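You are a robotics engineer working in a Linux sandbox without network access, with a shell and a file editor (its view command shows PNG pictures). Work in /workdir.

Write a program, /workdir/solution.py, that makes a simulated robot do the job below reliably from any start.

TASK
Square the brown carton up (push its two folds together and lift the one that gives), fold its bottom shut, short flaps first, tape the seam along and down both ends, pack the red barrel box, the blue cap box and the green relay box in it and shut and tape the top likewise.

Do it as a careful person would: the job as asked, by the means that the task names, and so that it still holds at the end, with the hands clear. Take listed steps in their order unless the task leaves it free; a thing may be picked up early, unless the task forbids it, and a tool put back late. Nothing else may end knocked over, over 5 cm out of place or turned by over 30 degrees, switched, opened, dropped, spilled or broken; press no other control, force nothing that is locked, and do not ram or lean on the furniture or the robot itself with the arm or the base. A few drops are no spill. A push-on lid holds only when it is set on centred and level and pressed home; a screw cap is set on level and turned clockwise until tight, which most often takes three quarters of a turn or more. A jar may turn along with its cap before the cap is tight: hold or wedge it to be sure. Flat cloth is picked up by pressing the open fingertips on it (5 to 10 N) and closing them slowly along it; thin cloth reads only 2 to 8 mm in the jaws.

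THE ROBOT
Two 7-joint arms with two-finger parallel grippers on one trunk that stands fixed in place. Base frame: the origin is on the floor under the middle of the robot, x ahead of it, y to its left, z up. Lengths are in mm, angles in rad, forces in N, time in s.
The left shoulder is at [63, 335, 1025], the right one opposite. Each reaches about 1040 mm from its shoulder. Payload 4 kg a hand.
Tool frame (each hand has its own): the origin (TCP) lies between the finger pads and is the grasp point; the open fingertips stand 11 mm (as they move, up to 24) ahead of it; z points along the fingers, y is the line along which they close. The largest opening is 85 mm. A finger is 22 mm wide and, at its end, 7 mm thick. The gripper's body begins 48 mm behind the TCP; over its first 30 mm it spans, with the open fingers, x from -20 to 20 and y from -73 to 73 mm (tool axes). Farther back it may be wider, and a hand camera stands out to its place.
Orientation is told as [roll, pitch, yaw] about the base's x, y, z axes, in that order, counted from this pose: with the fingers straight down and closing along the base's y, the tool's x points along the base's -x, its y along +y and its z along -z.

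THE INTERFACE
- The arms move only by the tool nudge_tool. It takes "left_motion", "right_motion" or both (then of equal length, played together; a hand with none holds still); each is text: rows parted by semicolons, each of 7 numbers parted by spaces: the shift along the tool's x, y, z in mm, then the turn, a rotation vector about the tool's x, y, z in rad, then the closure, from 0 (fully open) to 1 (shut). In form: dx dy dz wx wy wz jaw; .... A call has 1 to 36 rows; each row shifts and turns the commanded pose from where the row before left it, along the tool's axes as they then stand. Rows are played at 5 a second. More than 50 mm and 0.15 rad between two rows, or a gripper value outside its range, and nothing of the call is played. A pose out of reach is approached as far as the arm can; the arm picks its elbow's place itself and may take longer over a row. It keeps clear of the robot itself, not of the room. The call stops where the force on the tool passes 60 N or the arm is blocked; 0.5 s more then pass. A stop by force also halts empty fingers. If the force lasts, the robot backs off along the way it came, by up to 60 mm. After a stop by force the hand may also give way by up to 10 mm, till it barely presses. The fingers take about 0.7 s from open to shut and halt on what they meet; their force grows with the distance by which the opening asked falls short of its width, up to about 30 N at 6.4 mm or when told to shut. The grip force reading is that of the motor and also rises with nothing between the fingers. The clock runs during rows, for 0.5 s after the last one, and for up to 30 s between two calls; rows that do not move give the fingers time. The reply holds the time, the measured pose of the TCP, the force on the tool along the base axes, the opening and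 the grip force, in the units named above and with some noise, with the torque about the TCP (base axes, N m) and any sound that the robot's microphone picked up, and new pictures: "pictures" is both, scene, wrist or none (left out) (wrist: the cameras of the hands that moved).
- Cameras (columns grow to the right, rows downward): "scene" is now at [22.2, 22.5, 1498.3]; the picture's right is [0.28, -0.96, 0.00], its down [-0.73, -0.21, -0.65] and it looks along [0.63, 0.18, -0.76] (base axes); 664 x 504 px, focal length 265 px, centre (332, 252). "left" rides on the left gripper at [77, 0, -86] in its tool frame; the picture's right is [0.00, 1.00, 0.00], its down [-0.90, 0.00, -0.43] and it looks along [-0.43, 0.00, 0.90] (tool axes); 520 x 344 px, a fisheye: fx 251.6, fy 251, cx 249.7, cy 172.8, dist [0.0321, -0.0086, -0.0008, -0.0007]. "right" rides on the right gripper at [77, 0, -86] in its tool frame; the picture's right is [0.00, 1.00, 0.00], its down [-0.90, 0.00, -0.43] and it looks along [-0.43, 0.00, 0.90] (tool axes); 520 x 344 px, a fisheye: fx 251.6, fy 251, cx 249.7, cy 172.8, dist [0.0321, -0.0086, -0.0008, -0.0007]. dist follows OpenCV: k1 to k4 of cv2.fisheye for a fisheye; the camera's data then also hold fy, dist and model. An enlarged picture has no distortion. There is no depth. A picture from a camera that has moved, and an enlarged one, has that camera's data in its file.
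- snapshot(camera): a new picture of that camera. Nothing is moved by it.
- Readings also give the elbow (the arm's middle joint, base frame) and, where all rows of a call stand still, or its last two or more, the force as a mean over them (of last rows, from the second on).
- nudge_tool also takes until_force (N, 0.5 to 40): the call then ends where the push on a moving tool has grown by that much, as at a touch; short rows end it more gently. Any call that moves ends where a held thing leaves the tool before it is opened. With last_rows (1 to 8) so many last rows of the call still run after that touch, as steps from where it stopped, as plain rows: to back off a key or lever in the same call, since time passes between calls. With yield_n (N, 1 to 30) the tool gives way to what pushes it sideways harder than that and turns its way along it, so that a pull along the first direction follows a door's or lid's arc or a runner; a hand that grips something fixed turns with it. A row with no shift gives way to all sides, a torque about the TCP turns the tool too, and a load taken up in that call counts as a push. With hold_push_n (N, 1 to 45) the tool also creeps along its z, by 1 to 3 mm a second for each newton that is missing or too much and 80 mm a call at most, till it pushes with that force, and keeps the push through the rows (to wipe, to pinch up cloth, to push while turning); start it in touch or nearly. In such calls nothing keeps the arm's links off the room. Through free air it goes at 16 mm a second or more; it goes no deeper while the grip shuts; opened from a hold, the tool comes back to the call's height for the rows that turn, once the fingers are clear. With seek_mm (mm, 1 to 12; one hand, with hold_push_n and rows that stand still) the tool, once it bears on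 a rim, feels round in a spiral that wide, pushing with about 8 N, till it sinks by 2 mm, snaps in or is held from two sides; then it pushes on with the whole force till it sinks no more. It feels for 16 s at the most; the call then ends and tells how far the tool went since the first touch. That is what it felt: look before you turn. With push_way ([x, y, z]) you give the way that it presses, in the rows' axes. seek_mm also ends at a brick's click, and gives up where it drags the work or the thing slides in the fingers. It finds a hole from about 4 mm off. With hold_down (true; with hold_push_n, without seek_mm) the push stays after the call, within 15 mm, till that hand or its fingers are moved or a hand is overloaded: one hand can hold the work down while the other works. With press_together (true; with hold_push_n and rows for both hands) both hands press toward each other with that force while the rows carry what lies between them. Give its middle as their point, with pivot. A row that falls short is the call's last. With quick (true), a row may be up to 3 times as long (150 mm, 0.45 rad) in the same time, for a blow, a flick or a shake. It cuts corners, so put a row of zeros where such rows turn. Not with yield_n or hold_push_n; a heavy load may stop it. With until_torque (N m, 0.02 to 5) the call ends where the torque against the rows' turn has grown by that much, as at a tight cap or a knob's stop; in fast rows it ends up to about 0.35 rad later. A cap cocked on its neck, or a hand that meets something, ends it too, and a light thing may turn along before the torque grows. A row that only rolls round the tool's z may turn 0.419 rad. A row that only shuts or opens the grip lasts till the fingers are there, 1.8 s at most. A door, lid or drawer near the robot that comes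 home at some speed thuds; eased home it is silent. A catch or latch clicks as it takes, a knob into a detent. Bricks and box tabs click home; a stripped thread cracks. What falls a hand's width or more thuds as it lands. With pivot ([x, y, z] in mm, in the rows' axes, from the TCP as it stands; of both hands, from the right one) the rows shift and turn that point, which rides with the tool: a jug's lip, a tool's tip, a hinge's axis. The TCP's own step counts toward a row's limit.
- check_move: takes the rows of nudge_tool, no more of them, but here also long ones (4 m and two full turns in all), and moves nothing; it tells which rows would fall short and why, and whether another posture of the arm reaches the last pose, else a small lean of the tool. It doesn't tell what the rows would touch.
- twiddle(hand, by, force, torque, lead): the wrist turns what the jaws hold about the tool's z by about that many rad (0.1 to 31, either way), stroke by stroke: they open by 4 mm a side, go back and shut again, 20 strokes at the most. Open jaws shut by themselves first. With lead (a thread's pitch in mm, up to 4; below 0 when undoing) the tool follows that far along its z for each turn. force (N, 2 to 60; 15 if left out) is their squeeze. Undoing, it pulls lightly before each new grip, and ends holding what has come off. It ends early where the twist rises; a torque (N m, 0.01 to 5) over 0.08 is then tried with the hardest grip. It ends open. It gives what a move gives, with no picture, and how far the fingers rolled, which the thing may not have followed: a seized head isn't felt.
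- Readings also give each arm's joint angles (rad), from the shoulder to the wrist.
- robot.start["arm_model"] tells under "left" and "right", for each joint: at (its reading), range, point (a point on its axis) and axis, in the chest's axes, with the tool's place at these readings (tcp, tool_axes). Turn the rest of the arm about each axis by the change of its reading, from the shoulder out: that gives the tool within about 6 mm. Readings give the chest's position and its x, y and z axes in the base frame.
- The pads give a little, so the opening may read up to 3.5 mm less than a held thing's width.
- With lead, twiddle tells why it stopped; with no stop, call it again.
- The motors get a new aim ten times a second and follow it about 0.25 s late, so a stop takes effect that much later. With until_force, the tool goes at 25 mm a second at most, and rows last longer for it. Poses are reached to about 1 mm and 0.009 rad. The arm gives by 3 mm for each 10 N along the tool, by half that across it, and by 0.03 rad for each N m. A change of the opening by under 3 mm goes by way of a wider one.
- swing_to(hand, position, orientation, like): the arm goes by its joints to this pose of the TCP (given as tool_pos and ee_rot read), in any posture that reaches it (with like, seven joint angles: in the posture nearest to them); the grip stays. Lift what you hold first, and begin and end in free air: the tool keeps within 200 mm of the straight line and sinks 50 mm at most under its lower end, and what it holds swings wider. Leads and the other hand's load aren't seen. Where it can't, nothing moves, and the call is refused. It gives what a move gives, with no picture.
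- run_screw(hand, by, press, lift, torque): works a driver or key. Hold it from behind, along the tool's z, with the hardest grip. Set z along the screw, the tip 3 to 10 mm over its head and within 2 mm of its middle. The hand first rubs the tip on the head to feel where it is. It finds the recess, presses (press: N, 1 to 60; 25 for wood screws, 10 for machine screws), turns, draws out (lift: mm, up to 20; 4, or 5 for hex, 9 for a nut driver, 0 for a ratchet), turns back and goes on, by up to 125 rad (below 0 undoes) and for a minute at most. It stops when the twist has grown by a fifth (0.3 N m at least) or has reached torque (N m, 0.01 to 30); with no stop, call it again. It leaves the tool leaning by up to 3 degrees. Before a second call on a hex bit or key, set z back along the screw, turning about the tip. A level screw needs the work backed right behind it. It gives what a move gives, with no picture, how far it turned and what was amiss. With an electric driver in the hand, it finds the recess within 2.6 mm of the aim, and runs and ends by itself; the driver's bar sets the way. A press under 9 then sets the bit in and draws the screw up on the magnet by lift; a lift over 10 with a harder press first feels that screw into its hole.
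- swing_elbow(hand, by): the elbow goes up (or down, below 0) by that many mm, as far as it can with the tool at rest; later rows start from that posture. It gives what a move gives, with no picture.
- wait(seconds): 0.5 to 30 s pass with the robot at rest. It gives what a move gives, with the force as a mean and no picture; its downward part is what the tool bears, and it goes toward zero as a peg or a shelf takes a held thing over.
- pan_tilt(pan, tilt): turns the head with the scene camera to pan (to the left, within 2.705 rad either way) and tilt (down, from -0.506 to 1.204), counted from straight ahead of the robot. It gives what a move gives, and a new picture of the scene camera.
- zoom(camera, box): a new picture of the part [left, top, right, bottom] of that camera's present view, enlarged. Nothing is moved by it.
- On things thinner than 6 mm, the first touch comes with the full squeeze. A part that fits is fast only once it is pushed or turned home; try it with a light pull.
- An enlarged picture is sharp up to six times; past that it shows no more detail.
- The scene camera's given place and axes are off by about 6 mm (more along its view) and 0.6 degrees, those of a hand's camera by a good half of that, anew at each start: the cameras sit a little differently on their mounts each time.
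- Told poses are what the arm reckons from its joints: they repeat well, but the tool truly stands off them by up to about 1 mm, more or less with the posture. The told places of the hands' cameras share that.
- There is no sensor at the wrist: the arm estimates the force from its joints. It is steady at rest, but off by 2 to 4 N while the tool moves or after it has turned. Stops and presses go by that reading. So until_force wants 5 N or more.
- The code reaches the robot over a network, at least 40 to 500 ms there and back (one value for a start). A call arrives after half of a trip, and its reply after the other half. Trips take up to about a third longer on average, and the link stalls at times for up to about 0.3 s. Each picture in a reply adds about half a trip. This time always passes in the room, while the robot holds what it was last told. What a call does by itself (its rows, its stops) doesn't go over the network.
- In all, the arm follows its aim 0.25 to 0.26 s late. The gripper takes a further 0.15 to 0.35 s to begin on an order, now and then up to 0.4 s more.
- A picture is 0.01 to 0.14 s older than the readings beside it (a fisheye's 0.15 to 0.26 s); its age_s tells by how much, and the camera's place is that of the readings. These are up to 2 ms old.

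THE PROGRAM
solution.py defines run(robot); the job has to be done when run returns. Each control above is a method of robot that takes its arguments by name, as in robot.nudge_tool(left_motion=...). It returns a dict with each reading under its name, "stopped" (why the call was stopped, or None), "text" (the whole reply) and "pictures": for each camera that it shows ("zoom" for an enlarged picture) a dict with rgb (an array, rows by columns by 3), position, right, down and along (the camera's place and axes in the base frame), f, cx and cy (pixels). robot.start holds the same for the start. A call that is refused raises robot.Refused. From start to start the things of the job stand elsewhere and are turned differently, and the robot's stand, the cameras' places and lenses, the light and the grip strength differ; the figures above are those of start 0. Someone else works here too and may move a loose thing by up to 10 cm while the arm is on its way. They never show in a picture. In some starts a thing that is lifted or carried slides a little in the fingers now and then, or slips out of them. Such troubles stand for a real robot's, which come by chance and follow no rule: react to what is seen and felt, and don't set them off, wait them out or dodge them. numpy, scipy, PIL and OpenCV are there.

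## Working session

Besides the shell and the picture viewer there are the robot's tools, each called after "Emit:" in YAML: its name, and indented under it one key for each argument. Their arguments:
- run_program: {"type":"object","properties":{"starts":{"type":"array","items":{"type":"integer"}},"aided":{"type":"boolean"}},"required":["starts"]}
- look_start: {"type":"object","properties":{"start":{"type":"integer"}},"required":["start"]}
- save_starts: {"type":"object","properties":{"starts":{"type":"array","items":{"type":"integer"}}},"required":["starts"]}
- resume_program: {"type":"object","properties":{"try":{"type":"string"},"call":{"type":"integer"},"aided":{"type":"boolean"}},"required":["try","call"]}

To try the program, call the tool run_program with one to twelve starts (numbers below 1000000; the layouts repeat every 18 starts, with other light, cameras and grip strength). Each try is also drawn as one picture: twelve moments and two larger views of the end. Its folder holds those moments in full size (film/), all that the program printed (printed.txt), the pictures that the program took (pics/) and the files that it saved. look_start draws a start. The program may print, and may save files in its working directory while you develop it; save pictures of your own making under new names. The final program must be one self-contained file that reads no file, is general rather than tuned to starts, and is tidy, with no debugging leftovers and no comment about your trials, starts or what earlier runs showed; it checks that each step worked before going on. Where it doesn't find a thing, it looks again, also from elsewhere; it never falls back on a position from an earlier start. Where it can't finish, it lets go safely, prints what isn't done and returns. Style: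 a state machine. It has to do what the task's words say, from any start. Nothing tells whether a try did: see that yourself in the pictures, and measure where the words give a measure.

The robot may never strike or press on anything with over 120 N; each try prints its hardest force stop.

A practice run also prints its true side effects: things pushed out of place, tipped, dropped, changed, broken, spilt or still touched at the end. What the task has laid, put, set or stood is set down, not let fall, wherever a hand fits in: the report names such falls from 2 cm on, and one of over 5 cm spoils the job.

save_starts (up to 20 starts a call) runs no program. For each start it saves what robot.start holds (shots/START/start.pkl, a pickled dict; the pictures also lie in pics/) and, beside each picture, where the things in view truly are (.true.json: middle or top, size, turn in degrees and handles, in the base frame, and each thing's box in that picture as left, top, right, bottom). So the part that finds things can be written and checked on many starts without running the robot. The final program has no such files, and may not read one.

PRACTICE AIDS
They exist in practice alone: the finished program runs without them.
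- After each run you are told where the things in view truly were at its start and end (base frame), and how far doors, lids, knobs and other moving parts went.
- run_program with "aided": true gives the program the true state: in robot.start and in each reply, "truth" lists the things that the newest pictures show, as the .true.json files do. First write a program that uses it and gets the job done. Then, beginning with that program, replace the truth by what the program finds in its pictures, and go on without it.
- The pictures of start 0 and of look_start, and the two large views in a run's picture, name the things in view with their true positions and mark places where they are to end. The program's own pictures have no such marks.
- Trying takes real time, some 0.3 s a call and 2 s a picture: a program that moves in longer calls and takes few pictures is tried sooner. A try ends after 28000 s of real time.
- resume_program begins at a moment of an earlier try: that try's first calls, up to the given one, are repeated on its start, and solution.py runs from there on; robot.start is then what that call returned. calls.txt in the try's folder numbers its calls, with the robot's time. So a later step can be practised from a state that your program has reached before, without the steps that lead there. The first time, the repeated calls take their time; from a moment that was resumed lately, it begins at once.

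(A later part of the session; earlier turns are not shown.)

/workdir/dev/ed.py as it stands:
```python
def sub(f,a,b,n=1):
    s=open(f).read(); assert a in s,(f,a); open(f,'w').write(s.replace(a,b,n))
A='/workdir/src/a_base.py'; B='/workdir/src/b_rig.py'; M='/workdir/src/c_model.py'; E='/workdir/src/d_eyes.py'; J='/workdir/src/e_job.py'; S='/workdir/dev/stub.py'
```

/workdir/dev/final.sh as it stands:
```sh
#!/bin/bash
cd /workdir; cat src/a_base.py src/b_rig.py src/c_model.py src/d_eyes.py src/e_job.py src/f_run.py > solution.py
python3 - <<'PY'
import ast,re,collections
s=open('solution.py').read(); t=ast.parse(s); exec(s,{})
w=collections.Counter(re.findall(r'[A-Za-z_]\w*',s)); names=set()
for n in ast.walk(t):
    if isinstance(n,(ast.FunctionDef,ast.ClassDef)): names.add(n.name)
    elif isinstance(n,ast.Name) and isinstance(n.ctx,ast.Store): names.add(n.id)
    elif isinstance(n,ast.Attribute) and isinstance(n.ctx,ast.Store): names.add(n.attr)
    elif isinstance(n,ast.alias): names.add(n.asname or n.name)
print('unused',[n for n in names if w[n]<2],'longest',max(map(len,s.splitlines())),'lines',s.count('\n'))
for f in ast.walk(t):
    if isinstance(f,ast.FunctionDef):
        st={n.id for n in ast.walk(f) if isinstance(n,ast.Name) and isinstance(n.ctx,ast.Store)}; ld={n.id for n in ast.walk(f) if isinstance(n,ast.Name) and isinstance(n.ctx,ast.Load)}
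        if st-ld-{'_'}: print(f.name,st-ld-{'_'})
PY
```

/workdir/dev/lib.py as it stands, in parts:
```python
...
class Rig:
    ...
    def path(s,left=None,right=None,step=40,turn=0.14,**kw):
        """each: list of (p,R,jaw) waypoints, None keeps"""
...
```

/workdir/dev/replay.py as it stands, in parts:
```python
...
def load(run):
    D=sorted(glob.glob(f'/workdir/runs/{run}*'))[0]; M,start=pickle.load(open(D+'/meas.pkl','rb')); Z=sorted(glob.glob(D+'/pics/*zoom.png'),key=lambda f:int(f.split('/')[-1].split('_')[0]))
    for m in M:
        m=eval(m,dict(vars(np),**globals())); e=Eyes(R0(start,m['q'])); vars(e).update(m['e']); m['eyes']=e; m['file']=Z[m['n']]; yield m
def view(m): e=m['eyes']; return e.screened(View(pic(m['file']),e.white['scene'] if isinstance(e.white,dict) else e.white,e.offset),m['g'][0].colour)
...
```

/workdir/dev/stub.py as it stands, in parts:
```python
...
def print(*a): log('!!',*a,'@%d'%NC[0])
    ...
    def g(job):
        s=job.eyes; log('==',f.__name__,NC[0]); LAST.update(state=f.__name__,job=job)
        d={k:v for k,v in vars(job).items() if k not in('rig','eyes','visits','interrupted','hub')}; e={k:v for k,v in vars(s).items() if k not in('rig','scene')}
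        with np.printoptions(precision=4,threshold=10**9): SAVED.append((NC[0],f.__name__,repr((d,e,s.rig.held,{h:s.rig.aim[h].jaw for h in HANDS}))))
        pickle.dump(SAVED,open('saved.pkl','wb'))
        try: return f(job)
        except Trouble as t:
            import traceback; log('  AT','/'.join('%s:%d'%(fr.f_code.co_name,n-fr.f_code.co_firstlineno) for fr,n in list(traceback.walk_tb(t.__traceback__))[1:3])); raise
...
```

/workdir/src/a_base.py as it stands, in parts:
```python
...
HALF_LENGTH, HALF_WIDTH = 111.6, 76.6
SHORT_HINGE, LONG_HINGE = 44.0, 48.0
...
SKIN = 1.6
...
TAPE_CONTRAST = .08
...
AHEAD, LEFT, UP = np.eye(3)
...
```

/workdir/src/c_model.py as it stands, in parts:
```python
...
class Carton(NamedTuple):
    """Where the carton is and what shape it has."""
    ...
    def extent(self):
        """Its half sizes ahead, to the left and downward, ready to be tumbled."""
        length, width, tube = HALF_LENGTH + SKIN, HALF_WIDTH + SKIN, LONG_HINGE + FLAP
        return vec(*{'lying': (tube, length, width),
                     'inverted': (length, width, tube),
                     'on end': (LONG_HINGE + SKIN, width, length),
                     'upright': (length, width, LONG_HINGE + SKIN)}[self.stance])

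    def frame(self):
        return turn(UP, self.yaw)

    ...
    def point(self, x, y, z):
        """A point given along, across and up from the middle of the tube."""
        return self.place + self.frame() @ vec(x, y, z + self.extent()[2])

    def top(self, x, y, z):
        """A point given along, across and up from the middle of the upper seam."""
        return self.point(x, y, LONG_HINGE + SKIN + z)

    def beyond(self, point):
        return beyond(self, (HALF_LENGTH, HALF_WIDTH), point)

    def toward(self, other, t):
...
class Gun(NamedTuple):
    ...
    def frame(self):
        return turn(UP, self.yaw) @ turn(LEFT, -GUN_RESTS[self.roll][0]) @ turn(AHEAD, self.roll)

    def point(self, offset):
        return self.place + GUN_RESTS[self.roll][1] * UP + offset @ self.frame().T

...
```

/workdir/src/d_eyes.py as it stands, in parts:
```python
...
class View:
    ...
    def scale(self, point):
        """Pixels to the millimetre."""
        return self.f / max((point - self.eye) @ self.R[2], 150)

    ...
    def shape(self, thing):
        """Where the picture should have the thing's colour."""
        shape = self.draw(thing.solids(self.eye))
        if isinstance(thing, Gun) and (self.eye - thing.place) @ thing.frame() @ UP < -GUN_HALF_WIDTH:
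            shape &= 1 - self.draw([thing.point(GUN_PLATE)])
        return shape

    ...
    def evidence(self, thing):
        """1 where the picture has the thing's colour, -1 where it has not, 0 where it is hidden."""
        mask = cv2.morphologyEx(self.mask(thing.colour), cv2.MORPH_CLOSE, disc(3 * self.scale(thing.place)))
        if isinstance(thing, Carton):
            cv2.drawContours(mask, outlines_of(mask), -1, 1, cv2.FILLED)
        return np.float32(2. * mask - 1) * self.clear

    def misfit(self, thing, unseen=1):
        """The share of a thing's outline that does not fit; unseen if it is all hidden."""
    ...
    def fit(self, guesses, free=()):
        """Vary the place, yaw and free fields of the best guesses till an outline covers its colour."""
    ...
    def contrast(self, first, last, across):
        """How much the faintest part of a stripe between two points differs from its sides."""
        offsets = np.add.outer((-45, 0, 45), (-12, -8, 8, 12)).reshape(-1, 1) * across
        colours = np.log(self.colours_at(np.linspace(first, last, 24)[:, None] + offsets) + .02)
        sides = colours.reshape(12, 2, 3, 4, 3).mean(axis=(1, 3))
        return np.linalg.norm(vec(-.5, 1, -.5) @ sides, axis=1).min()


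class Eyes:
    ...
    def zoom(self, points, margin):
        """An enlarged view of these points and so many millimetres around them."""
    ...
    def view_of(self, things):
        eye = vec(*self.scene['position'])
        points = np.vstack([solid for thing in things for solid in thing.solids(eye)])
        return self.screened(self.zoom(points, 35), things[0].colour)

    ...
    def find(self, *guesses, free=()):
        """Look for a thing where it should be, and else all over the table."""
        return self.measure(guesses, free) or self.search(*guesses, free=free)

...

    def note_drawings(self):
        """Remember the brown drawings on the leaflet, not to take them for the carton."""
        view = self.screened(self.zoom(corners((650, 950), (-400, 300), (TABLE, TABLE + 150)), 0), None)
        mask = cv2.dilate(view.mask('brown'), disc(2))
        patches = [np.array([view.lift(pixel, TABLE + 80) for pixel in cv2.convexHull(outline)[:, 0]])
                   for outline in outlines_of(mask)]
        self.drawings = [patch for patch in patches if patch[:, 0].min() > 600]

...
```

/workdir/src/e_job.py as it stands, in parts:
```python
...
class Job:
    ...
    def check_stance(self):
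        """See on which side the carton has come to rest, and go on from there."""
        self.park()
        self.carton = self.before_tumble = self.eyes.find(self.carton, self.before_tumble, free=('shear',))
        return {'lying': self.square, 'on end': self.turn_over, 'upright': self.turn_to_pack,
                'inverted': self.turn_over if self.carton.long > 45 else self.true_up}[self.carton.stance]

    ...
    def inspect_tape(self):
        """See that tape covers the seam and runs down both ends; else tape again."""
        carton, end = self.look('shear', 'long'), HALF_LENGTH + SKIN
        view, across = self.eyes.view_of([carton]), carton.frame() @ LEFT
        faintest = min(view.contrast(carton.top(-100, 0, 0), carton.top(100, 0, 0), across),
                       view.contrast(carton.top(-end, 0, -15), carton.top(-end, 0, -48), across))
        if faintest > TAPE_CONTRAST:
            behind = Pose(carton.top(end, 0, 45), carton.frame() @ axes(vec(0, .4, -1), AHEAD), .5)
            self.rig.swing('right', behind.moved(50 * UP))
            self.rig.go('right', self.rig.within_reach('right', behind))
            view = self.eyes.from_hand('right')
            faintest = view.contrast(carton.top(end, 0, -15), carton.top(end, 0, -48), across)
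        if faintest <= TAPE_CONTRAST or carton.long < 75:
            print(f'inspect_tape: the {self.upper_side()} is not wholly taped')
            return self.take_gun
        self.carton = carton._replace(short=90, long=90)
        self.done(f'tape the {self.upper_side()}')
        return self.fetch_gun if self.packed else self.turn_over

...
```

View /workdir/pics/m.png

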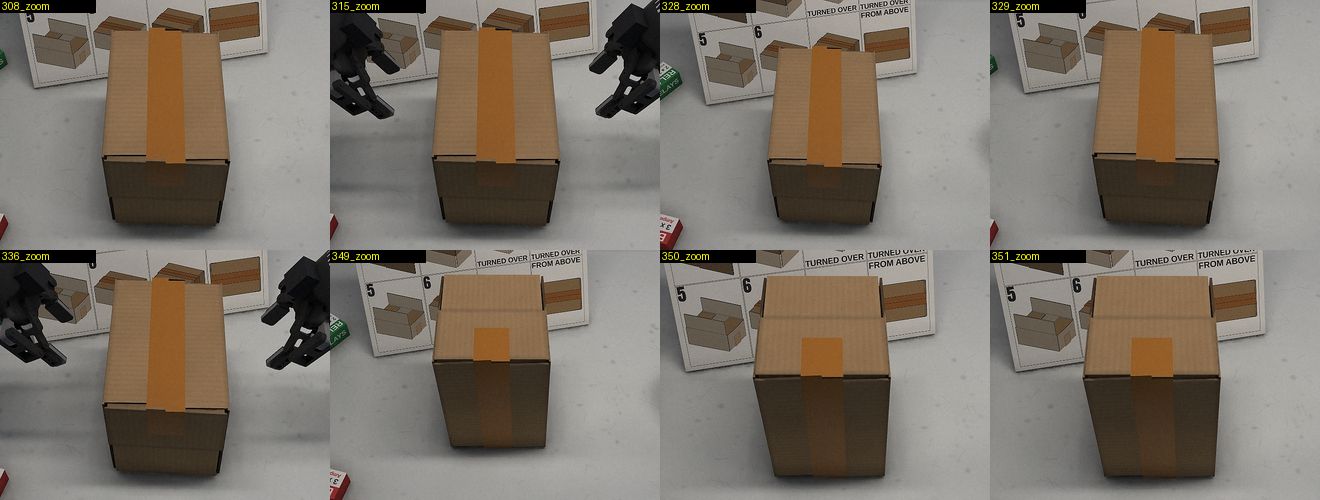

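```bash
cd /workdir && cat > /tmp/d.py <<'E'
exec(open('/workdir/dev/replay.py').read())
import os
from multiprocessing import Pool
def loss(v,t):
    s=v.scale(t.place); return -np.vdot(v.evidence(t),np.float32(v.shape(t)))
def one(D):
    run=os.path.basename(D); out=[]
    for m in load(run):
        if m['state']=='check_stance' and m['who']=='measure' and len(m['g'])==2:
            v=view(m); r=m['r']; s=v.scale(r.place)**2
            if m['g'][1].stance=='lying':
                o=v.fit([m['g'][1]],('shear',)); out.append('SQ %d m%.2f'%((loss(v,o)-loss(v,r))/s,v.misfit(o))); continue
            front=r.place-r.frame()@AHEAD*r.extent()[0]
            inv=Carton('inverted',front,r.yaw,0,90,90); end=Carton('on end',front,r.yaw)
            inv,end=[c._replace(place=front+r.frame()@AHEAD*c.extent()[0]) for c in (inv,end)]
            a=r.frame()@LEFT; h,_,d=end.extent()
            c=[v.contrast(inv.top(-100,0,0),inv.top(100,0,0),a),v.contrast(end.point(-h,0,-90),end.point(-h,0,100),a),v.contrast(end.point(15-h,0,d),end.point(45-h,0,d),a)]
            o=v.fit([inv if r.stance=='on end' else end],('shear',))
            out.append('%s %s d%d'%(r.stance[:3],' '.join('%02d'%(100*x) for x in c),(loss(v,o)-loss(v,r))/s))
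    return run[-3:]+' '+' | '.join(out)
with Pool(4) as p:
    for l in p.map(one,sorted(glob.glob('/workdir/runs/057*')+glob.glob('/workdir/runs/062*'))): print(l)
E
python3 /tmp/d.py
```

```text
108 SQ 9931 m0.24 | on  00 34 55 d1249 | upr 07 01 13 d3998
109 SQ 8873 m0.28 | inv 56 00 59 d2911 | on  00 25 58 d169 | upr 11 04 69 d2842
110 SQ 10258 m0.24 | on  00 39 40 d1442 | upr 03 00 29 d4009
111 SQ 6862 m0.24 | on  00 22 55 d745 | upr 19 03 30 d3865
112 SQ 7118 m0.24 | on  00 15 59 d1148 | upr 09 00 45 d3685
113 SQ 7089 m0.27 | inv 54 06 55 d3179 | on  00 21 52 d413 | upr 17 04 17 d3306
115 SQ 7720 m0.27 | inv 53 05 56 d2832 | on  00 21 53 d28 | upr 13 04 23 d2848
118 SQ 11080 m0.28 | on  00 27 57 d1187 | upr 17 00 14 d4427
119 SQ 8608 m0.25
122 SQ 9356 m0.31 | inv 55 04 58 d3019 | on  00 19 57 d231 | upr 15 03 43 d2904
123 SQ 9216 m0.28 | on  00 18 58 d1383 | upr 16 05 53 d3665
125 SQ 7497 m0.24 | on  00 21 55 d1366 | upr 20 04 31 d3934
200 SQ 13365 m0.27 | on  00 20 58 d1380 | upr 11 00 08 d3545
201 SQ 7281 m0.23 | on  00 15 59 d901 | upr 19 00 50 d3714
204 SQ 7946 m0.21 | on  00 16 57 d876 | upr 14 01 83 d3331
205 SQ 9037 m0.32 | inv 56 05 58 d2856 | on  00 19 58 d767 | upr 17 02 34 d2915
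206 SQ 8609 m0.28 | inv 56 01 56 d3061 | on  00 28 55 d63 | upr 04 00 04 d3034
207 SQ 10934 m0.30 | on  00 21 54 d1604 | upr 18 05 40 d3741
209 SQ 10071 m0.26 | on  00 18 60 d1395 | upr 07 00 35 d3922
210 SQ 10361 m0.30 | on  00 28 55 d1423 | upr 15 05 37 d3690
211 SQ 10119 m0.26 | on  00 14 61 d1502 | upr 09 01 68 d3771
212 SQ 10199 m0.35 | inv 56 04 60 d2589 | on  00 17 59 d270 | upr 11 01 29 d2692
213 SQ 7945 m0.26 | on  00 22 57 d1378 | upr 18 04 38 d3738
214 SQ 7291 m0.25 | inv 54 04 58 d3641 | on  00 17 58 d1272 | upr 07 01 64 d3353
```

```bash
cd /workdir && python3 - <<'E'
exec(open('dev/ed.py').read())
sub(M,'''    def beyond(self, point):
        return beyond(self, (HALF_LENGTH, HALF_WIDTH), point)
''','''    def seam(self):
        """The ends of the upper seam or, on end, of the near one, and the way across it."""
        ends = [self.top(x, 0, 0) for x in (-100, 100)]
        if self.stance == 'on end':
            ends = [self.point(-LONG_HINGE - SKIN, 0, z) for z in (-80, 90)]
        return *ends, self.frame() @ LEFT

    def beyond(self, point):
        return beyond(self, (HALF_LENGTH, HALF_WIDTH), point)
''')
sub(E,'''    def note_drawings(self):''','''    def by_tape(self, turned, unturned):
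        """Of two stances of the carton with like outlines, the one that has tape on its seam."""
        view = self.view_of([turned, unturned])
        turned, unturned = view.fit([turned]), view.fit([unturned])
        stayed = view.contrast(*unturned.seam()) > view.contrast(*turned.seam()) + TAPE_CONTRAST / 2
        return unturned if stayed else turned

    def note_drawings(self):''')
sub(J,'''        self.carton = self.before_tumble = self.eyes.find(self.carton, self.before_tumble, free=('shear',))
''','''        guesses = [self.carton, self.before_tumble]
        if any(guess.stance == 'on end' for guess in guesses):
            guesses = [self.eyes.by_tape(*guesses)]
        self.carton = self.before_tumble = self.eyes.find(*guesses, free=('shear',))
''')
sub(J,'''        faintest = min(view.contrast(carton.top(-100, 0, 0), carton.top(100, 0, 0), across),
''','''        faintest = min(view.contrast(*carton.seam()),
''')
E
cat > /tmp/d.py <<'E'
exec(open('/workdir/dev/replay.py').read())
import os
from multiprocessing import Pool
def loss(v,t): return -np.vdot(v.evidence(t),np.float32(v.shape(t)))/v.scale(t.place)**2
def one(D):
    run=os.path.basename(D); out=[]; G=[]; B=[]; F=[]
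    for m in load(run):
        if m['who']!='measure' or len(m['g'])<2: continue
        v=view(m); r=m['r']; g=m['g']
        if m['state']=='check_stance':
            if any(x.stance=='on end' for x in g):
                out.append(r.stance[:2]+' '+'/'.join('%02d'%(100*v.contrast(*v.fit([x]).seam())) for x in g))
                if r.stance=='on end': out.append('(asupr %02d)'%(100*v.contrast(*v.fit([Carton('upright',g[0].place,0)]).seam())))
        elif isinstance(r,Carton): F.append(round(loss(v,v.fit([g[1]],m['free']))-loss(v,r)))
        else: (G if isinstance(r,Gun) else B).append((round(min(loss(v,v.fit([x])) for x in g if x.roll!=r.roll)-loss(v,r)),r.roll))
    return run[-3:]+' '+' '.join(out)+' gun %s box %s rolls %s flaps %s'%(min(G),min(B or [0]),[b[1] for b in B if b[1]],F)
with Pool(4) as p:
    for l in p.map(one,sorted(glob.glob('/workdir/runs/057*')+glob.glob('/workdir/runs/062*'))): print(l)
E
python3 /tmp/d.py
```

```text
108 on 34/00 (asupr 00) up 00/00 gun (9682, 0) box (1495, 0) rolls [] flaps [4283, 1843, 3521, 1276]
109 on 25/00 (asupr 01) up 05/03 gun (9521, 0) box (1602, 0) rolls [] flaps [3042, 1410, 3824, 1414]
110 on 42/00 (asupr 00) up 00/00 gun (9796, 0) box (1620, 0) rolls [] flaps [4266, -22, 3486, 1222]
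111 on 22/00 (asupr 01) up 05/03 gun (9556, 0) box (1490, 0) rolls [] flaps [4153, 26, 3484, 1441]
112 on 14/00 (asupr 00) up 00/00 gun (9545, 0) box (1511, 0) rolls [] flaps [3978, 1722, 3660, 1529]
113 on 21/00 (asupr 00) up 04/03 gun (9790, 0) box (1578, 0) rolls [] flaps [3508, -71, 3824, 1380]
115 on 21/00 (asupr 00) up 05/04 gun (9731, 0) box (1820, 0) rolls [] flaps [2956, 1110, 3629, 1074]
118 on 27/00 (asupr 01) up 01/00 gun (9978, 0) box (1594, 0) rolls [] flaps [3736, 1543, 3200, 1291]
119  gun (-37, 0) box 0 rolls [] flaps [4249, 1760]
122 on 21/00 (asupr 00) up 04/03 gun (9470, 0) box (1502, 0) rolls [] flaps [3604, 126, 3777, 1166]
123 on 18/00 (asupr 00) up 04/04 gun (9267, 0) box (1653, 0) rolls [] flaps [4196, 1746, 3572, 1507]
125 on 21/00 (asupr 00) up 05/02 gun (9605, 0) box (1637, 0) rolls [] flaps [4292, 193, 3620, 1541]
200 on 19/00 (asupr 00) up 01/00 gun (5725, 0) box (1607, 0) rolls [] flaps [4158, 1666, 3460, 1274]
201 on 15/00 (asupr 00) up 02/00 gun (5177, 0) box (1523, 0) rolls [] flaps [4089, 1788, 3607, 1383]
204 on 16/00 (asupr 00) up 00/01 gun (5448, 0) box (0, 270) rolls [270] flaps [4408, 1624, 3701, 1390]
205 on 21/00 (asupr 00) up 03/02 gun (4376, 0) box (1854, 0) rolls [] flaps [2977, 0, 3810, 1242]
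206 on 28/00 (asupr 00) up 01/00 gun (5589, 0) box (1544, 0) rolls [] flaps [3957, 1542, 3850, 1336]
207 on 21/00 (asupr 00) up 06/04 gun (5292, 0) box (0, 90) rolls [90] flaps [4282, 28, 3557, 1574]
209 on 19/00 (asupr 00) up 00/00 gun (3757, 270) box (1597, 0) rolls [] flaps [4265, 1943, 3721, 1523]
210 on 28/00 (asupr 01) up 06/04 gun (5407, 0) box (1636, 0) rolls [] flaps [4233, 2025, 3524, 1628]
211 on 14/00 (asupr 00) up 01/02 gun (5013, 0) box (1594, 0) rolls [] flaps [4119, 2003, 3718, 1586]
212 on 20/00 (asupr 00) up 03/01 gun (4446, 0) box (0, 0) rolls [] flaps [2863, 1073, 3766, 1072]
213 on 22/00 (asupr 00) up 06/04 gun (5350, 0) box (1650, 0) rolls [] flaps [4079, 1679, 3594, 1534]
214 in 04/54 on 17/00 (asupr 00) up 03/00 gun (5113, 0) box (1542, 0) rolls [] flaps [4021, 1792, 3651, 1471]
```

```bash
cd /workdir && sed -i 's| + TAPE_CONTRAST / 2| + TAPE_CONTRAST|' src/d_eyes.py && dev/final.sh && cat > dev/ends.py <<'E'
"""montage of the tape inspections (bottom near, bottom far, top near, top far) of each try of a run"""
import sys,glob,json,numpy as np,cv2
from PIL import Image
ims=[]
for D in sorted(glob.glob('/workdir/runs/%s*'%sys.argv[1])):
    Z=sorted(glob.glob(D+'/pics/*zoom.png'),key=lambda f:int(f.split('/')[-1].split('_')[0])); J=[json.load(open(f[:-3]+'json')) for f in Z]
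    far=[k for k,j in enumerate(J) if j['position'][2]<1200 and j['along'][1]>.1 and j['along'][0]<-.25 and j['along'][2]<-.75 and J[k-1]['position'][2]>1300 and j['position'][1]>-200]
    pick=[far[0],far[-1]] if len(far)>1 else far
    row=[]
    for k in pick:
        for i in (k-1,k):
            im=cv2.resize(np.array(Image.open(Z[i]).convert('RGB')),(170,129),interpolation=cv2.INTER_AREA); im=np.uint8(255*(im/255.)**.7); row.append(im)
    row+=[np.zeros((129,170,3),np.uint8)]*(4-len(row)); row=np.hstack(row); cv2.putText(row,D.split('start')[-1]+' n%d'%len(far),(2,12),0,.45,(255,255,0),1); ims.append(row)
ims+=[0*ims[0]]*(len(ims)%2)
Image.fromarray(np.vstack([np.hstack(ims[k:k+2]) for k in range(0,len(ims),2)])).save('/workdir/pics/m.png')
E
python3 dev/ends.py 063
```

```text
unused [] longest 120 lines 1484
```

View /workdir/pics/m.png

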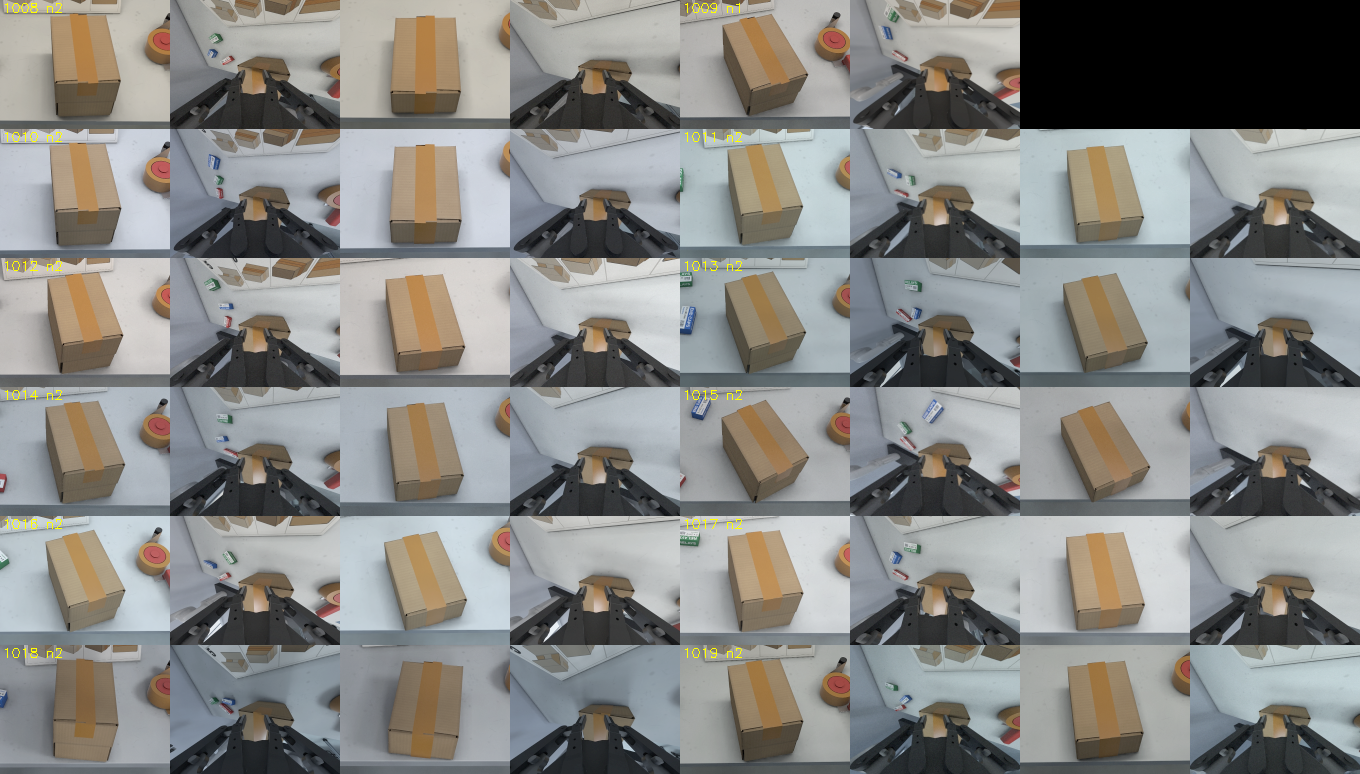

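Emit:
run_program:
  starts: [1020,1021,1022,1023,1024,1025,1027,1031,1033,1034,1040,1045]

```text
start 1020: the program ran to its end; ended at 1145 s after 478 calls; force stops 0; side effects: none; picture: runs/064_start1020/film.png
truly, at the start (base frame, mm): brown carton middle [543.0, -37.0, 742.0], turned -82.0 degrees; red barrel box middle [487.0, 283.0, 755.0], turned 91.0 degrees; brown carton inside top [502.0, -43.0, 818.0], turned -82.0 degrees; blue cap box middle [634.0, 300.0, 758.0], turned -160.0 degrees; green relay box middle [591.0, 153.0, 756.0], turned -147.0 degrees; brown carton front bottom flap middle [458.0, -49.0, 742.0], turned to 0.0 degrees (shut 90.0, open 0.0); brown carton left bottom flap middle [457.0, -13.0, 748.0], turned to 0.0 degrees (shut 90.0, open 0.0); brown carton back bottom flap middle [478.0, -197.0, 751.0], turned to 0.0 degrees (shut 90.0, open 0.0); brown carton left wall middle [539.0, -3.0, 748.0], turned to 2.0 degrees (shut 90.0, open 0.0); brown carton back wall middle [563.0, -186.0, 751.0], turned to 178.0 degrees (shut 90.0, open 0.0); brown carton left top flap middle [620.0, 8.0, 748.0], turned to 0.0 degrees (shut 90.0, open 0.0); brown carton front top flap middle [629.0, -26.0, 742.0], turned to 0.0 degrees (shut 90.0, open 0.0); brown carton back top flap middle [649.0, -174.0, 751.0], turned to 0.0 degrees (shut 90.0, open 0.0); red tape gun middle [559.0, -431.0, 769.0], turned 10.0 degrees
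truly, at the end (base frame, mm): brown carton middle [466.0, -10.0, 790.0], turned 7.0 degrees; red barrel box middle [398.0, -93.0, 762.0], turned -82.0 degrees; brown carton inside top [476.0, -86.0, 748.0], turned 7.0 degrees; blue cap box middle [555.0, -74.0, 765.0], turned 96.0 degrees; green relay box middle [475.0, -86.0, 760.0], turned 97.0 degrees; brown carton back top flap middle [479.0, -125.0, 838.0], turned to 90.2 degrees (shut 90.0, open 0.0); brown carton back wall middle [484.0, -163.0, 790.0], turned to 89.2 degrees (shut 90.0, open 0.0); brown carton left top flap middle [402.0, -97.0, 834.0], turned to 90.0 degrees (shut 90.0, open 0.0); red tape gun middle [559.0, -429.0, 769.0], turned 10.0 degrees; brown carton right top flap middle [548.0, -76.0, 834.0], turned to 90.0 degrees (shut 90.0, open 0.0); brown carton left wall middle [364.0, -101.0, 790.0], turned to 90.8 degrees (shut 90.0, open 0.0); brown carton front top flap middle [471.0, -48.0, 838.0], turned to 90.3 degrees (shut 90.0, open 0.0); brown carton back bottom flap middle [479.0, -125.0, 742.0], turned to 90.0 degrees (shut 90.0, open 0.0); brown carton left bottom flap middle [402.0, -97.0, 745.0], turned to 89.7 degrees (shut 90.0, open 0.0); brown carton right wall middle [586.0, -72.0, 790.0], turned to 90.8 degrees (shut 90.0, open 0.0)
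truly, parts that move: brown carton front bottom flap turns from 90 (shut) to 0 (open) degrees: 0 at the start, 0 to 90.5 on the way, 90 at the end; brown carton left bottom flap turns from 90 (shut) to 0 (open) degrees: 0 at the start, -0.1 to 145.9 on the way, 89.7 at the end; brown carton back bottom flap turns from 90 (shut) to 0 (open) degrees: 0 at the start, -0.4 to 90.4 on the way, 90 at the end; brown carton left wall turns from 90 (shut) to 0 (open) degrees: 2 at the start, 2 to 135 on the way, 90.8 at the end; brown carton back wall turns from 90 (shut) to 0 (open) degrees: 178 at the start, 45 to 178 on the way, 89.2 at the end; brown carton left top flap turns from 90 (shut) to 0 (open) degrees: 0 at the start, 0 to 126.7 on the way, 90 at the end; brown carton front top flap turns from 90 (shut) to 0 (open) degrees: 0 at the start, -1.8 to 90.3 on the way, 90.3 at the end; brown carton back top flap turns from 90 (shut) to 0 (open) degrees: 0 at the start, -1.4 to 90.3 on the way, 90.2 at the end

start 1021: the program ran to its end; ended at 1150 s after 496 calls; force stops 0; side effects: none; picture: runs/064_start1021/film.png
truly, at the start (base frame, mm): brown carton middle [537.0, -40.0, 742.0], turned -83.0 degrees; red barrel box middle [618.0, 138.0, 755.0], turned 4.0 degrees; brown carton inside top [495.0, -45.0, 818.0], turned -83.0 degrees; blue cap box middle [691.0, 259.0, 758.0], turned 36.0 degrees; green relay box middle [572.0, 396.0, 756.0], turned 120.0 degrees; brown carton back bottom flap middle [471.0, -200.0, 751.0], turned to 0.0 degrees (shut 90.0, open 0.0); brown carton front bottom flap middle [452.0, -51.0, 742.0], turned to 0.0 degrees (shut 90.0, open 0.0); brown carton back wall middle [557.0, -188.0, 751.0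], turned to 178.0 degrees (shut 90.0, open 0.0); brown carton left bottom flap middle [451.0, -16.0, 748.0], turned to 0.0 degrees (shut 90.0, open 0.0); brown carton left wall middle [533.0, -5.0, 748.0], turned to 2.0 degrees (shut 90.0, open 0.0); brown carton back top flap middle [642.0, -177.0, 751.0], turned to 0.0 degrees (shut 90.0, open 0.0); brown carton front top flap middle [623.0, -29.0, 742.0], turned to 0.0 degrees (shut 90.0, open 0.0); brown carton left top flap middle [614.0, 6.0, 748.0], turned to 0.0 degrees (shut 90.0, open 0.0); red tape gun middle [559.0, -381.0, 769.0], turned 10.0 degrees
truly, at the end (base frame, mm): brown carton middle [469.0, -9.0, 790.0], turned 7.0 degrees; red barrel box middle [399.0, -93.0, 762.0], turned -82.0 degrees; brown carton inside top [479.0, -85.0, 748.0], turned 7.0 degrees; blue cap box middle [557.0, -74.0, 765.0], turned -84.0 degrees; green relay box middle [477.0, -86.0, 760.0], turned -83.0 degrees; brown carton back top flap middle [480.0, -124.0, 838.0], turned to 90.2 degrees (shut 90.0, open 0.0); red tape gun middle [562.0, -379.0, 769.0], turned 10.0 degrees; brown carton back wall middle [484.0, -162.0, 790.0], turned to 88.7 degrees (shut 90.0, open 0.0); brown carton left top flap middle [404.0, -96.0, 834.0], turned to 90.0 degrees (shut 90.0, open 0.0); brown carton right top flap middle [550.0, -76.0, 834.0], turned to 90.0 degrees (shut 90.0, open 0.0); brown carton left wall middle [366.0, -100.0, 790.0], turned to 91.3 degrees (shut 90.0, open 0.0); brown carton front top flap middle [474.0, -47.0, 838.0], turned to 90.3 degrees (shut 90.0, open 0.0); brown carton back bottom flap middle [480.0, -124.0, 742.0], turned to 90.1 degrees (shut 90.0, open 0.0); brown carton left bottom flap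 middle [404.0, -96.0, 745.0], turned to 89.8 degrees (shut 90.0, open 0.0); brown carton right wall middle [588.0, -72.0, 790.0], turned to 91.3 degrees (shut 90.0, open 0.0); wide-bore barrel middle [550.0, -610.0, 752.0], turned -90.0 degrees
truly, parts that move: brown carton back bottom flap turns from 90 (shut) to 0 (open) degrees: 0 at the start, -0.1 to 90.4 on the way, 90.1 at the end; brown carton front bottom flap turns from 90 (shut) to 0 (open) degrees: 0 at the start, -0.1 to 90.4 on the way, 90.1 at the end; brown carton back wall turns from 90 (shut) to 0 (open) degrees: 178 at the start, 45 to 178 on the way, 88.7 at the end; brown carton left bottom flap turns from 90 (shut) to 0 (open) degrees: 0 at the start, -0.3 to 148.7 on the way, 89.8 at the end; brown carton left wall turns from 90 (shut) to 0 (open) degrees: 2 at the start, 2 to 135 on the way, 91.3 at the end; brown carton back top flap turns from 90 (shut) to 0 (open) degrees: 0 at the start, -2.1 to 90.3 on the way, 90.2 at the end; brown carton front top flap turns from 90 (shut) to 0 (open) degrees: 0 at the start, -2.3 to 90.3 on the way, 90.3 at the end; brown carton left top flap turns from 90 (shut) to 0 (open) degrees: 0 at the start, 0 to 126.7 on the way, 90 at the end

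start 1022: the program ran to its end; ended at 1240 s after 558 calls; force stops 0; side effects: none; picture: runs/064_start1022/film.png
truly, at the start (base frame, mm): brown carton middle [458.0, -50.0, 742.0], turned -99.0 degrees; red barrel box middle [501.0, 179.0, 755.0], turned 8.0 degrees; brown carton inside top [417.0, -44.0, 818.0], turned -99.0 degrees; blue cap box middle [470.0, 330.0, 758.0], turned 57.0 degrees; green relay box middle [652.0, 195.0, 756.0], turned 164.0 degrees; brown carton front top flap middle [544.0, -64.0, 742.0], turned to 0.0 degrees (shut 90.0, open 0.0); brown carton left top flap middle [545.0, -29.0, 748.0], turned to 0.0 degrees (shut 90.0, open 0.0); brown carton back top flap middle [520.0, -212.0, 751.0], turned to 0.0 degrees (shut 90.0, open 0.0); brown carton left wall middle [464.0, -16.0, 748.0], turned to 2.0 degrees (shut 90.0, open 0.0); brown carton back wall middle [435.0, -198.0, 751.0], turned to 178.0 degrees (shut 90.0, open 0.0); leaflet middle [772.0, -105.0, 873.0], turned -86.0 degrees; brown carton front bottom flap middle [373.0, -37.0, 742.0], turned to 0.0 degrees (shut 90.0, open 0.0); brown carton left bottom flap middle [383.0, -3.0, 748.0], turned to 0.0 degrees (shut 90.0, open 0.0); brown carton back bottom flap middle [349.0, -185.0, 751.0], turned to 0.0 degrees (shut 90.0, open 0.0); red tape gun middle [459.0, -431.0, 769.0], turned 10.0 degrees
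truly, at the end (base frame, mm): brown carton middle [344.0, -16.0, 790.0], turned 23.0 degrees; red barrel box middle [300.0, -114.0, 762.0], turned -66.0 degrees; brown carton inside top [374.0, -86.0, 748.0], turned 23.0 degrees; blue cap box middle [446.0, -52.0, 765.0], turned -67.0 degrees; green relay box middle [373.0, -85.0, 760.0], turned 113.0 degrees; red tape gun middle [463.0, -243.0, 807.0], turned -58.0 degrees; brown carton back top flap middle [388.0, -122.0, 838.0], turned to 90.2 degrees (shut 90.0, open 0.0); brown carton back wall middle [403.0, -157.0, 790.0], turned to 89.9 degrees (shut 90.0, open 0.0); brown carton left top flap middle [306.0, -115.0, 834.0], turned to 90.1 degrees (shut 90.0, open 0.0); brown carton right top flap middle [441.0, -58.0, 834.0], turned to 90.1 degrees (shut 90.0, open 0.0); brown carton front top flap middle [359.0, -51.0, 838.0], turned to 90.4 degrees (shut 90.0, open 0.0); brown carton left wall middle [270.0, -130.0, 790.0], turned to 90.1 degrees (shut 90.0, open 0.0); brown carton back bottom flap middle [388.0, -122.0, 742.0], turned to 90.1 degrees (shut 90.0, open 0.0); brown carton right wall middle [477.0, -43.0, 790.0], turned to 90.1 degrees (shut 90.0, open 0.0); brown carton left bottom flap middle [306.0, -115.0, 745.0], turned to 89.8 degrees (shut 90.0, open 0.0)
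truly, parts that move: brown carton front top flap turns from 90 (shut) to 0 (open) degrees: 0 at the start, -2.2 to 90.4 on the way, 90.4 at the end; brown carton left top flap turns from 90 (shut) to 0 (open) degrees: 0 at the start, 0 to 125.9 on the way, 90.1 at the end; brown carton back top flap turns from 90 (shut) to 0 (open) degrees: 0 at the start, -1.6 to 90.3 on the way, 90.2 at the end; brown carton left wall turns from 90 (shut) to 0 (open) degrees: 2 at the start, 2 to 135 on the way, 90.1 at the end; brown carton back wall turns from 90 (shut) to 0 (open) degrees: 178 at the start, 45 to 178 on the way, 89.9 at the end; brown carton front bottom flap turns from 90 (shut) to 0 (open) degrees: 0 at the start, -0.5 to 90.4 on the way, 90.1 at the end; brown carton left bottom flap turns from 90 (shut) to 0 (open) degrees: 0 at the start, -0.1 to 148.8 on the way, 89.8 at the end; brown carton back bottom flap turns from 90 (shut) to 0 (open) degrees: 0 at the start, 0 to 90.3 on the way, 90.1 at the end
lay_gun_down: the load slipped out of the right hand
fetch_gun: the tape gun is not to be seen
fetch_gun: the tape gun is not to be seen
fetch_gun: the tape gun is not to be seen
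fetch_gun: the tape gun is not to be seen
fetch_gun: the tape gun is not to be seen
Not done: put the tape gun back

start 1023: the program ran to its end; ended at 1226 s after 484 calls; force stops 0; side effects: none; picture: runs/064_start1023/film.png
truly, at the start (base frame, mm): red barrel box middle [504.0, 275.0, 755.0], turned -138.0 degrees; brown carton inside top [539.0, 47.0, 818.0], turned -104.0 degrees; blue cap box middle [727.0, 192.0, 758.0], turned -81.0 degrees; green relay box middle [621.0, 336.0, 756.0], turned 100.0 degrees; brown carton back bottom flap middle [460.0, -87.0, 751.0], turned to 0.0 degrees (shut 90.0, open 0.0); brown carton back wall middle [543.0, -108.0, 751.0], turned to 178.0 degrees (shut 90.0, open 0.0); brown carton front bottom flap middle [496.0, 58.0, 742.0], turned to 0.0 degrees (shut 90.0, open 0.0); brown carton left bottom flap middle [509.0, 91.0, 748.0], turned to 0.0 degrees (shut 90.0, open 0.0); brown carton back top flap middle [627.0, -130.0, 751.0], turned to 0.0 degrees (shut 90.0, open 0.0); brown carton left wall middle [589.0, 71.0, 748.0], turned to 2.0 degrees (shut 90.0, open 0.0); brown carton front top flap middle [664.0, 16.0, 742.0], turned to 0.0 degrees (shut 90.0, open 0.0); brown carton left top flap middle [669.0, 51.0, 748.0], turned to 0.0 degrees (shut 90.0, open 0.0)
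truly, at the end (base frame, mm): brown carton middle [465.0, -9.0, 790.0], turned 8.0 degrees; red barrel box middle [398.0, -94.0, 762.0], turned 99.0 degrees; brown carton inside top [476.0, -85.0, 748.0], turned 8.0 degrees; blue cap box middle [555.0, -72.0, 765.0], turned 97.0 degrees; green relay box middle [476.0, -84.0, 760.0], turned -82.0 degrees; brown carton back top flap middle [479.0, -124.0, 838.0], turned to 90.2 degrees (shut 90.0, open 0.0); brown carton back wall middle [485.0, -162.0, 790.0], turned to 89.2 degrees (shut 90.0, open 0.0); brown carton left top flap middle [402.0, -96.0, 834.0], turned to 90.0 degrees (shut 90.0, open 0.0); red tape gun middle [562.0, -428.0, 769.0], turned 10.0 degrees; brown carton right top flap middle [548.0, -74.0, 834.0], turned to 90.0 degrees (shut 90.0, open 0.0); brown carton left wall middle [364.0, -101.0, 790.0], turned to 90.8 degrees (shut 90.0, open 0.0); brown carton front top flap middle [471.0, -47.0, 838.0], turned to 90.3 degrees (shut 90.0, open 0.0); brown carton back bottom flap middle [479.0, -124.0, 742.0], turned to 90.1 degrees (shut 90.0, open 0.0); brown carton left bottom flap middle [402.0, -96.0, 745.0], turned to 89.8 degrees (shut 90.0, open 0.0); brown carton right wall middle [586.0, -70.0, 790.0], turned to 90.8 degrees (shut 90.0, open 0.0)
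truly, parts that move: brown carton back bottom flap turns from 90 (shut) to 0 (open) degrees: 0 at the start, -0.2 to 90.4 on the way, 90.1 at the end; brown carton back wall turns from 90 (shut) to 0 (open) degrees: 178 at the start, 45 to 178 on the way, 89.2 at the end; brown carton front bottom flap turns from 90 (shut) to 0 (open) degrees: 0 at the start, 0 to 90.5 on the way, 90.1 at the end; brown carton left bottom flap turns from 90 (shut) to 0 (open) degrees: 0 at the start, -0.3 to 150.9 on the way, 89.8 at the end; brown carton back top flap turns from 90 (shut) to 0 (open) degrees: 0 at the start, -1.4 to 90.3 on the way, 90.2 at the end; brown carton left wall turns from 90 (shut) to 0 (open) degrees: 2 at the start, 2 to 135 on the way, 90.8 at the end; brown carton front top flap turns from 90 (shut) to 0 (open) degrees: 0 at the start, -2.5 to 90.3 on the way, 90.3 at the end; brown carton left top flap turns from 90 (shut) to 0 (open) degrees: 0 at the start, 0 to 127.9 on the way, 90 at the end

start 1024: the program ran to its end; ended at 1437 s after 613 calls; force stops 0; side effects: none; picture: runs/064_start1024/film.png
truly, at the start (base frame, mm): red barrel box middle [466.0, 266.0, 755.0], turned 100.0 degrees; brown carton inside top [492.0, 49.0, 818.0], turned -111.0 degrees; blue cap box middle [579.0, 229.0, 758.0], turned -95.0 degrees; green relay box middle [692.0, 207.0, 756.0], turned -34.0 degrees; brown carton back top flap middle [558.0, -137.0, 751.0], turned to 0.0 degrees (shut 90.0, open 0.0); brown carton back wall middle [478.0, -106.0, 751.0], turned to 178.0 degrees (shut 90.0, open 0.0); brown carton back bottom flap middle [397.0, -75.0, 751.0], turned to 0.0 degrees (shut 90.0, open 0.0); brown carton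 front top flap middle [612.0, 3.0, 742.0], turned to 0.0 degrees (shut 90.0, open 0.0); brown carton left top flap middle [621.0, 37.0, 748.0], turned to 0.0 degrees (shut 90.0, open 0.0); brown carton left wall middle [544.0, 67.0, 748.0], turned to 2.0 degrees (shut 90.0, open 0.0); brown carton front bottom flap middle [451.0, 65.0, 742.0], turned to 0.0 degrees (shut 90.0, open 0.0); brown carton left bottom flap middle [467.0, 97.0, 748.0], turned to 0.0 degrees (shut 90.0, open 0.0); red tape gun middle [559.0, -431.0, 769.0], turned 10.0 degrees; leaflet middle [862.0, -48.0, 873.0], turned -87.0 degrees
truly, at the end (base frame, mm): brown carton middle [459.0, -9.0, 790.0], turned 7.0 degrees; red barrel box middle [393.0, -92.0, 762.0], turned -81.0 degrees; brown carton inside top [469.0, -85.0, 748.0], turned 7.0 degrees; blue cap box middle [550.0, -72.0, 765.0], turned 97.0 degrees; green relay box middle [472.0, -86.0, 760.0], turned -83.0 degrees; brown carton back top flap middle [477.0, -123.0, 838.0], turned to 90.2 degrees (shut 90.0, open 0.0); brown carton back wall middle [482.0, -161.0, 790.0], turned to 91.4 degrees (shut 90.0, open 0.0); brown carton left top flap middle [397.0, -93.0, 834.0], turned to 90.0 degrees (shut 90.0, open 0.0); red tape gun middle [561.0, -428.0, 769.0], turned 10.0 degrees; brown carton right top flap middle [544.0, -76.0, 834.0], turned to 90.0 degrees (shut 90.0, open 0.0); brown carton front top flap middle [464.0, -47.0, 838.0], turned to 90.3 degrees (shut 90.0, open 0.0); brown carton left wall middle [360.0, -99.0, 790.0], turned to 88.6 degrees (shut 90.0, open 0.0); brown carton back bottom flap middle [477.0, -123.0, 742.0], turned to 90.0 degrees (shut 90.0, open 0.0); brown carton left bottom flap middle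 [397.0, -93.0, 745.0], turned to 89.7 degrees (shut 90.0, open 0.0); brown carton right wall middle [582.0, -71.0, 790.0], turned to 88.6 degrees (shut 90.0, open 0.0)
truly, parts that move: brown carton back top flap turns from 90 (shut) to 0 (open) degrees: 0 at the start, -1.5 to 90.3 on the way, 90.2 at the end; brown carton back wall turns from 90 (shut) to 0 (open) degrees: 178 at the start, 45 to 178 on the way, 91.4 at the end; brown carton back bottom flap turns from 90 (shut) to 0 (open) degrees: 0 at the start, -0.6 to 90.5 on the way, 90 at the end; brown carton front top flap turns from 90 (shut) to 0 (open) degrees: 0 at the start, -2.1 to 90.3 on the way, 90.3 at the end; brown carton left top flap turns from 90 (shut) to 0 (open) degrees: 0 at the start, 0 to 127 on the way, 90 at the end; brown carton left wall turns from 90 (shut) to 0 (open) degrees: 2 at the start, 2 to 135 on the way, 88.6 at the end; brown carton front bottom flap turns from 90 (shut) to 0 (open) degrees: 0 at the start, 0 to 90.5 on the way, 90.1 at the end; brown carton left bottom flap turns from 90 (shut) to 0 (open) degrees: 0 at the start, -0.4 to 147.8 on the way, 89.7 at the end
take_gun: the load slipped out of the right hand
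take_box: the green box has moved
tape: the load slipped out of the right hand
inspect_tape: the top is not wholly taped
take_gun: the load slipped out of the right hand

start 1025: the program ran to its end; ended at 1192 s after 483 calls; force stops 0; side effects: none; picture: runs/064_start1025/film.png
truly, at the start (base frame, mm): brown carton middle [586.0, -57.0, 742.0], turned -105.0 degrees; red barrel box middle [476.0, 281.0, 755.0], turned 37.0 degrees; brown carton inside top [545.0, -46.0, 818.0], turned -105.0 degrees; blue cap box middle [609.0, 271.0, 758.0], turned 153.0 degrees; green relay box middle [622.0, 111.0, 756.0], turned 76.0 degrees; brown carton back bottom flap middle [462.0, -179.0, 751.0], turned to 0.0 degrees (shut 90.0, open 0.0); brown carton back wall middle [545.0, -202.0, 751.0], turned to 178.0 degrees (shut 90.0, open 0.0); brown carton front bottom flap middle [502.0, -34.0, 742.0], turned to 0.0 degrees (shut 90.0, open 0.0); brown carton left bottom flap middle [516.0, -1.0, 748.0], turned to 0.0 degrees (shut 90.0, open 0.0); brown carton left wall middle [595.0, -24.0, 748.0], turned to 2.0 degrees (shut 90.0, open 0.0); brown carton back top flap middle [629.0, -225.0, 751.0], turned to 0.0 degrees (shut 90.0, open 0.0); brown carton front top flap middle [669.0, -80.0, 742.0], turned to 0.0 degrees (shut 90.0, open 0.0); brown carton left top flap middle [674.0, -46.0, 748.0], turned to 0.0 degrees (shut 90.0, open 0.0); red tape gun middle [559.0, -431.0, 769.0], turned 10.0 degrees
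truly, at the end (base frame, mm): brown carton middle [466.0, -9.0, 790.0], turned 6.0 degrees; red barrel box middle [397.0, -92.0, 762.0], turned -82.0 degrees; brown carton inside top [474.0, -85.0, 748.0], turned 6.0 degrees; blue cap box middle [554.0, -74.0, 765.0], turned 96.0 degrees; green relay box middle [475.0, -86.0, 760.0], turned -84.0 degrees; brown carton back top flap middle [478.0, -124.0, 838.0], turned to 90.0 degrees (shut 90.0, open 0.0); brown carton back wall middle [482.0, -162.0, 790.0], turned to 90.0 degrees (shut 90.0, open 0.0); brown carton left top flap middle [401.0, -93.0, 834.0], turned to 90.0 degrees (shut 90.0, open 0.0); red tape gun middle [566.0, -425.0, 769.0], turned 10.0 degrees; brown carton right top flap middle [547.0, -78.0, 834.0], turned to 90.0 degrees (shut 90.0, open 0.0); brown carton front top flap middle [470.0, -47.0, 838.0], turned to 90.3 degrees (shut 90.0, open 0.0); brown carton left wall middle [363.0, -98.0, 790.0], turned to 90.0 degrees (shut 90.0, open 0.0); brown carton back bottom flap middle [478.0, -124.0, 742.0], turned to 90.0 degrees (shut 90.0, open 0.0); brown carton left bottom flap middle [401.0, -93.0, 745.0], turned to 89.7 degrees (shut 90.0, open 0.0); brown carton right wall middle [585.0, -74.0, 790.0], turned to 90.0 degrees (shut 90.0, open 0.0)
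truly, parts that move: brown carton back bottom flap turns from 90 (shut) to 0 (open) degrees: 0 at the start, -0.3 to 90.7 on the way, 90 at the end; brown carton back wall turns from 90 (shut) to 0 (open) degrees: 178 at the start, 45 to 178 on the way, 90 at the end; brown carton front bottom flap turns from 90 (shut) to 0 (open) degrees: 0 at the start, 0 to 90.6 on the way, 90 at the end; brown carton left bottom flap turns from 90 (shut) to 0 (open) degrees: 0 at the start, -0.3 to 149.4 on the way, 89.7 at the end; brown carton left wall turns from 90 (shut) to 0 (open) degrees: 2 at the start, 2 to 135 on the way, 90 at the end; brown carton back top flap turns from 90 (shut) to 0 (open) degrees: 0 at the start, -1.5 to 90.3 on the way, 90 at the end; brown carton front top flap turns from 90 (shut) to 0 (open) degrees: 0 at the start, -2.4 to 90.3 on the way, 90.3 at the end; brown carton left top flap turns from 90 (shut) to 0 (open) degrees: 0 at the start, 0 to 127.9 on the way, 90 at the end

start 1027: the program ran to its end; ended at 1258 s after 493 calls; force stops 0; side effects: none; picture: runs/064_start1027/film.png
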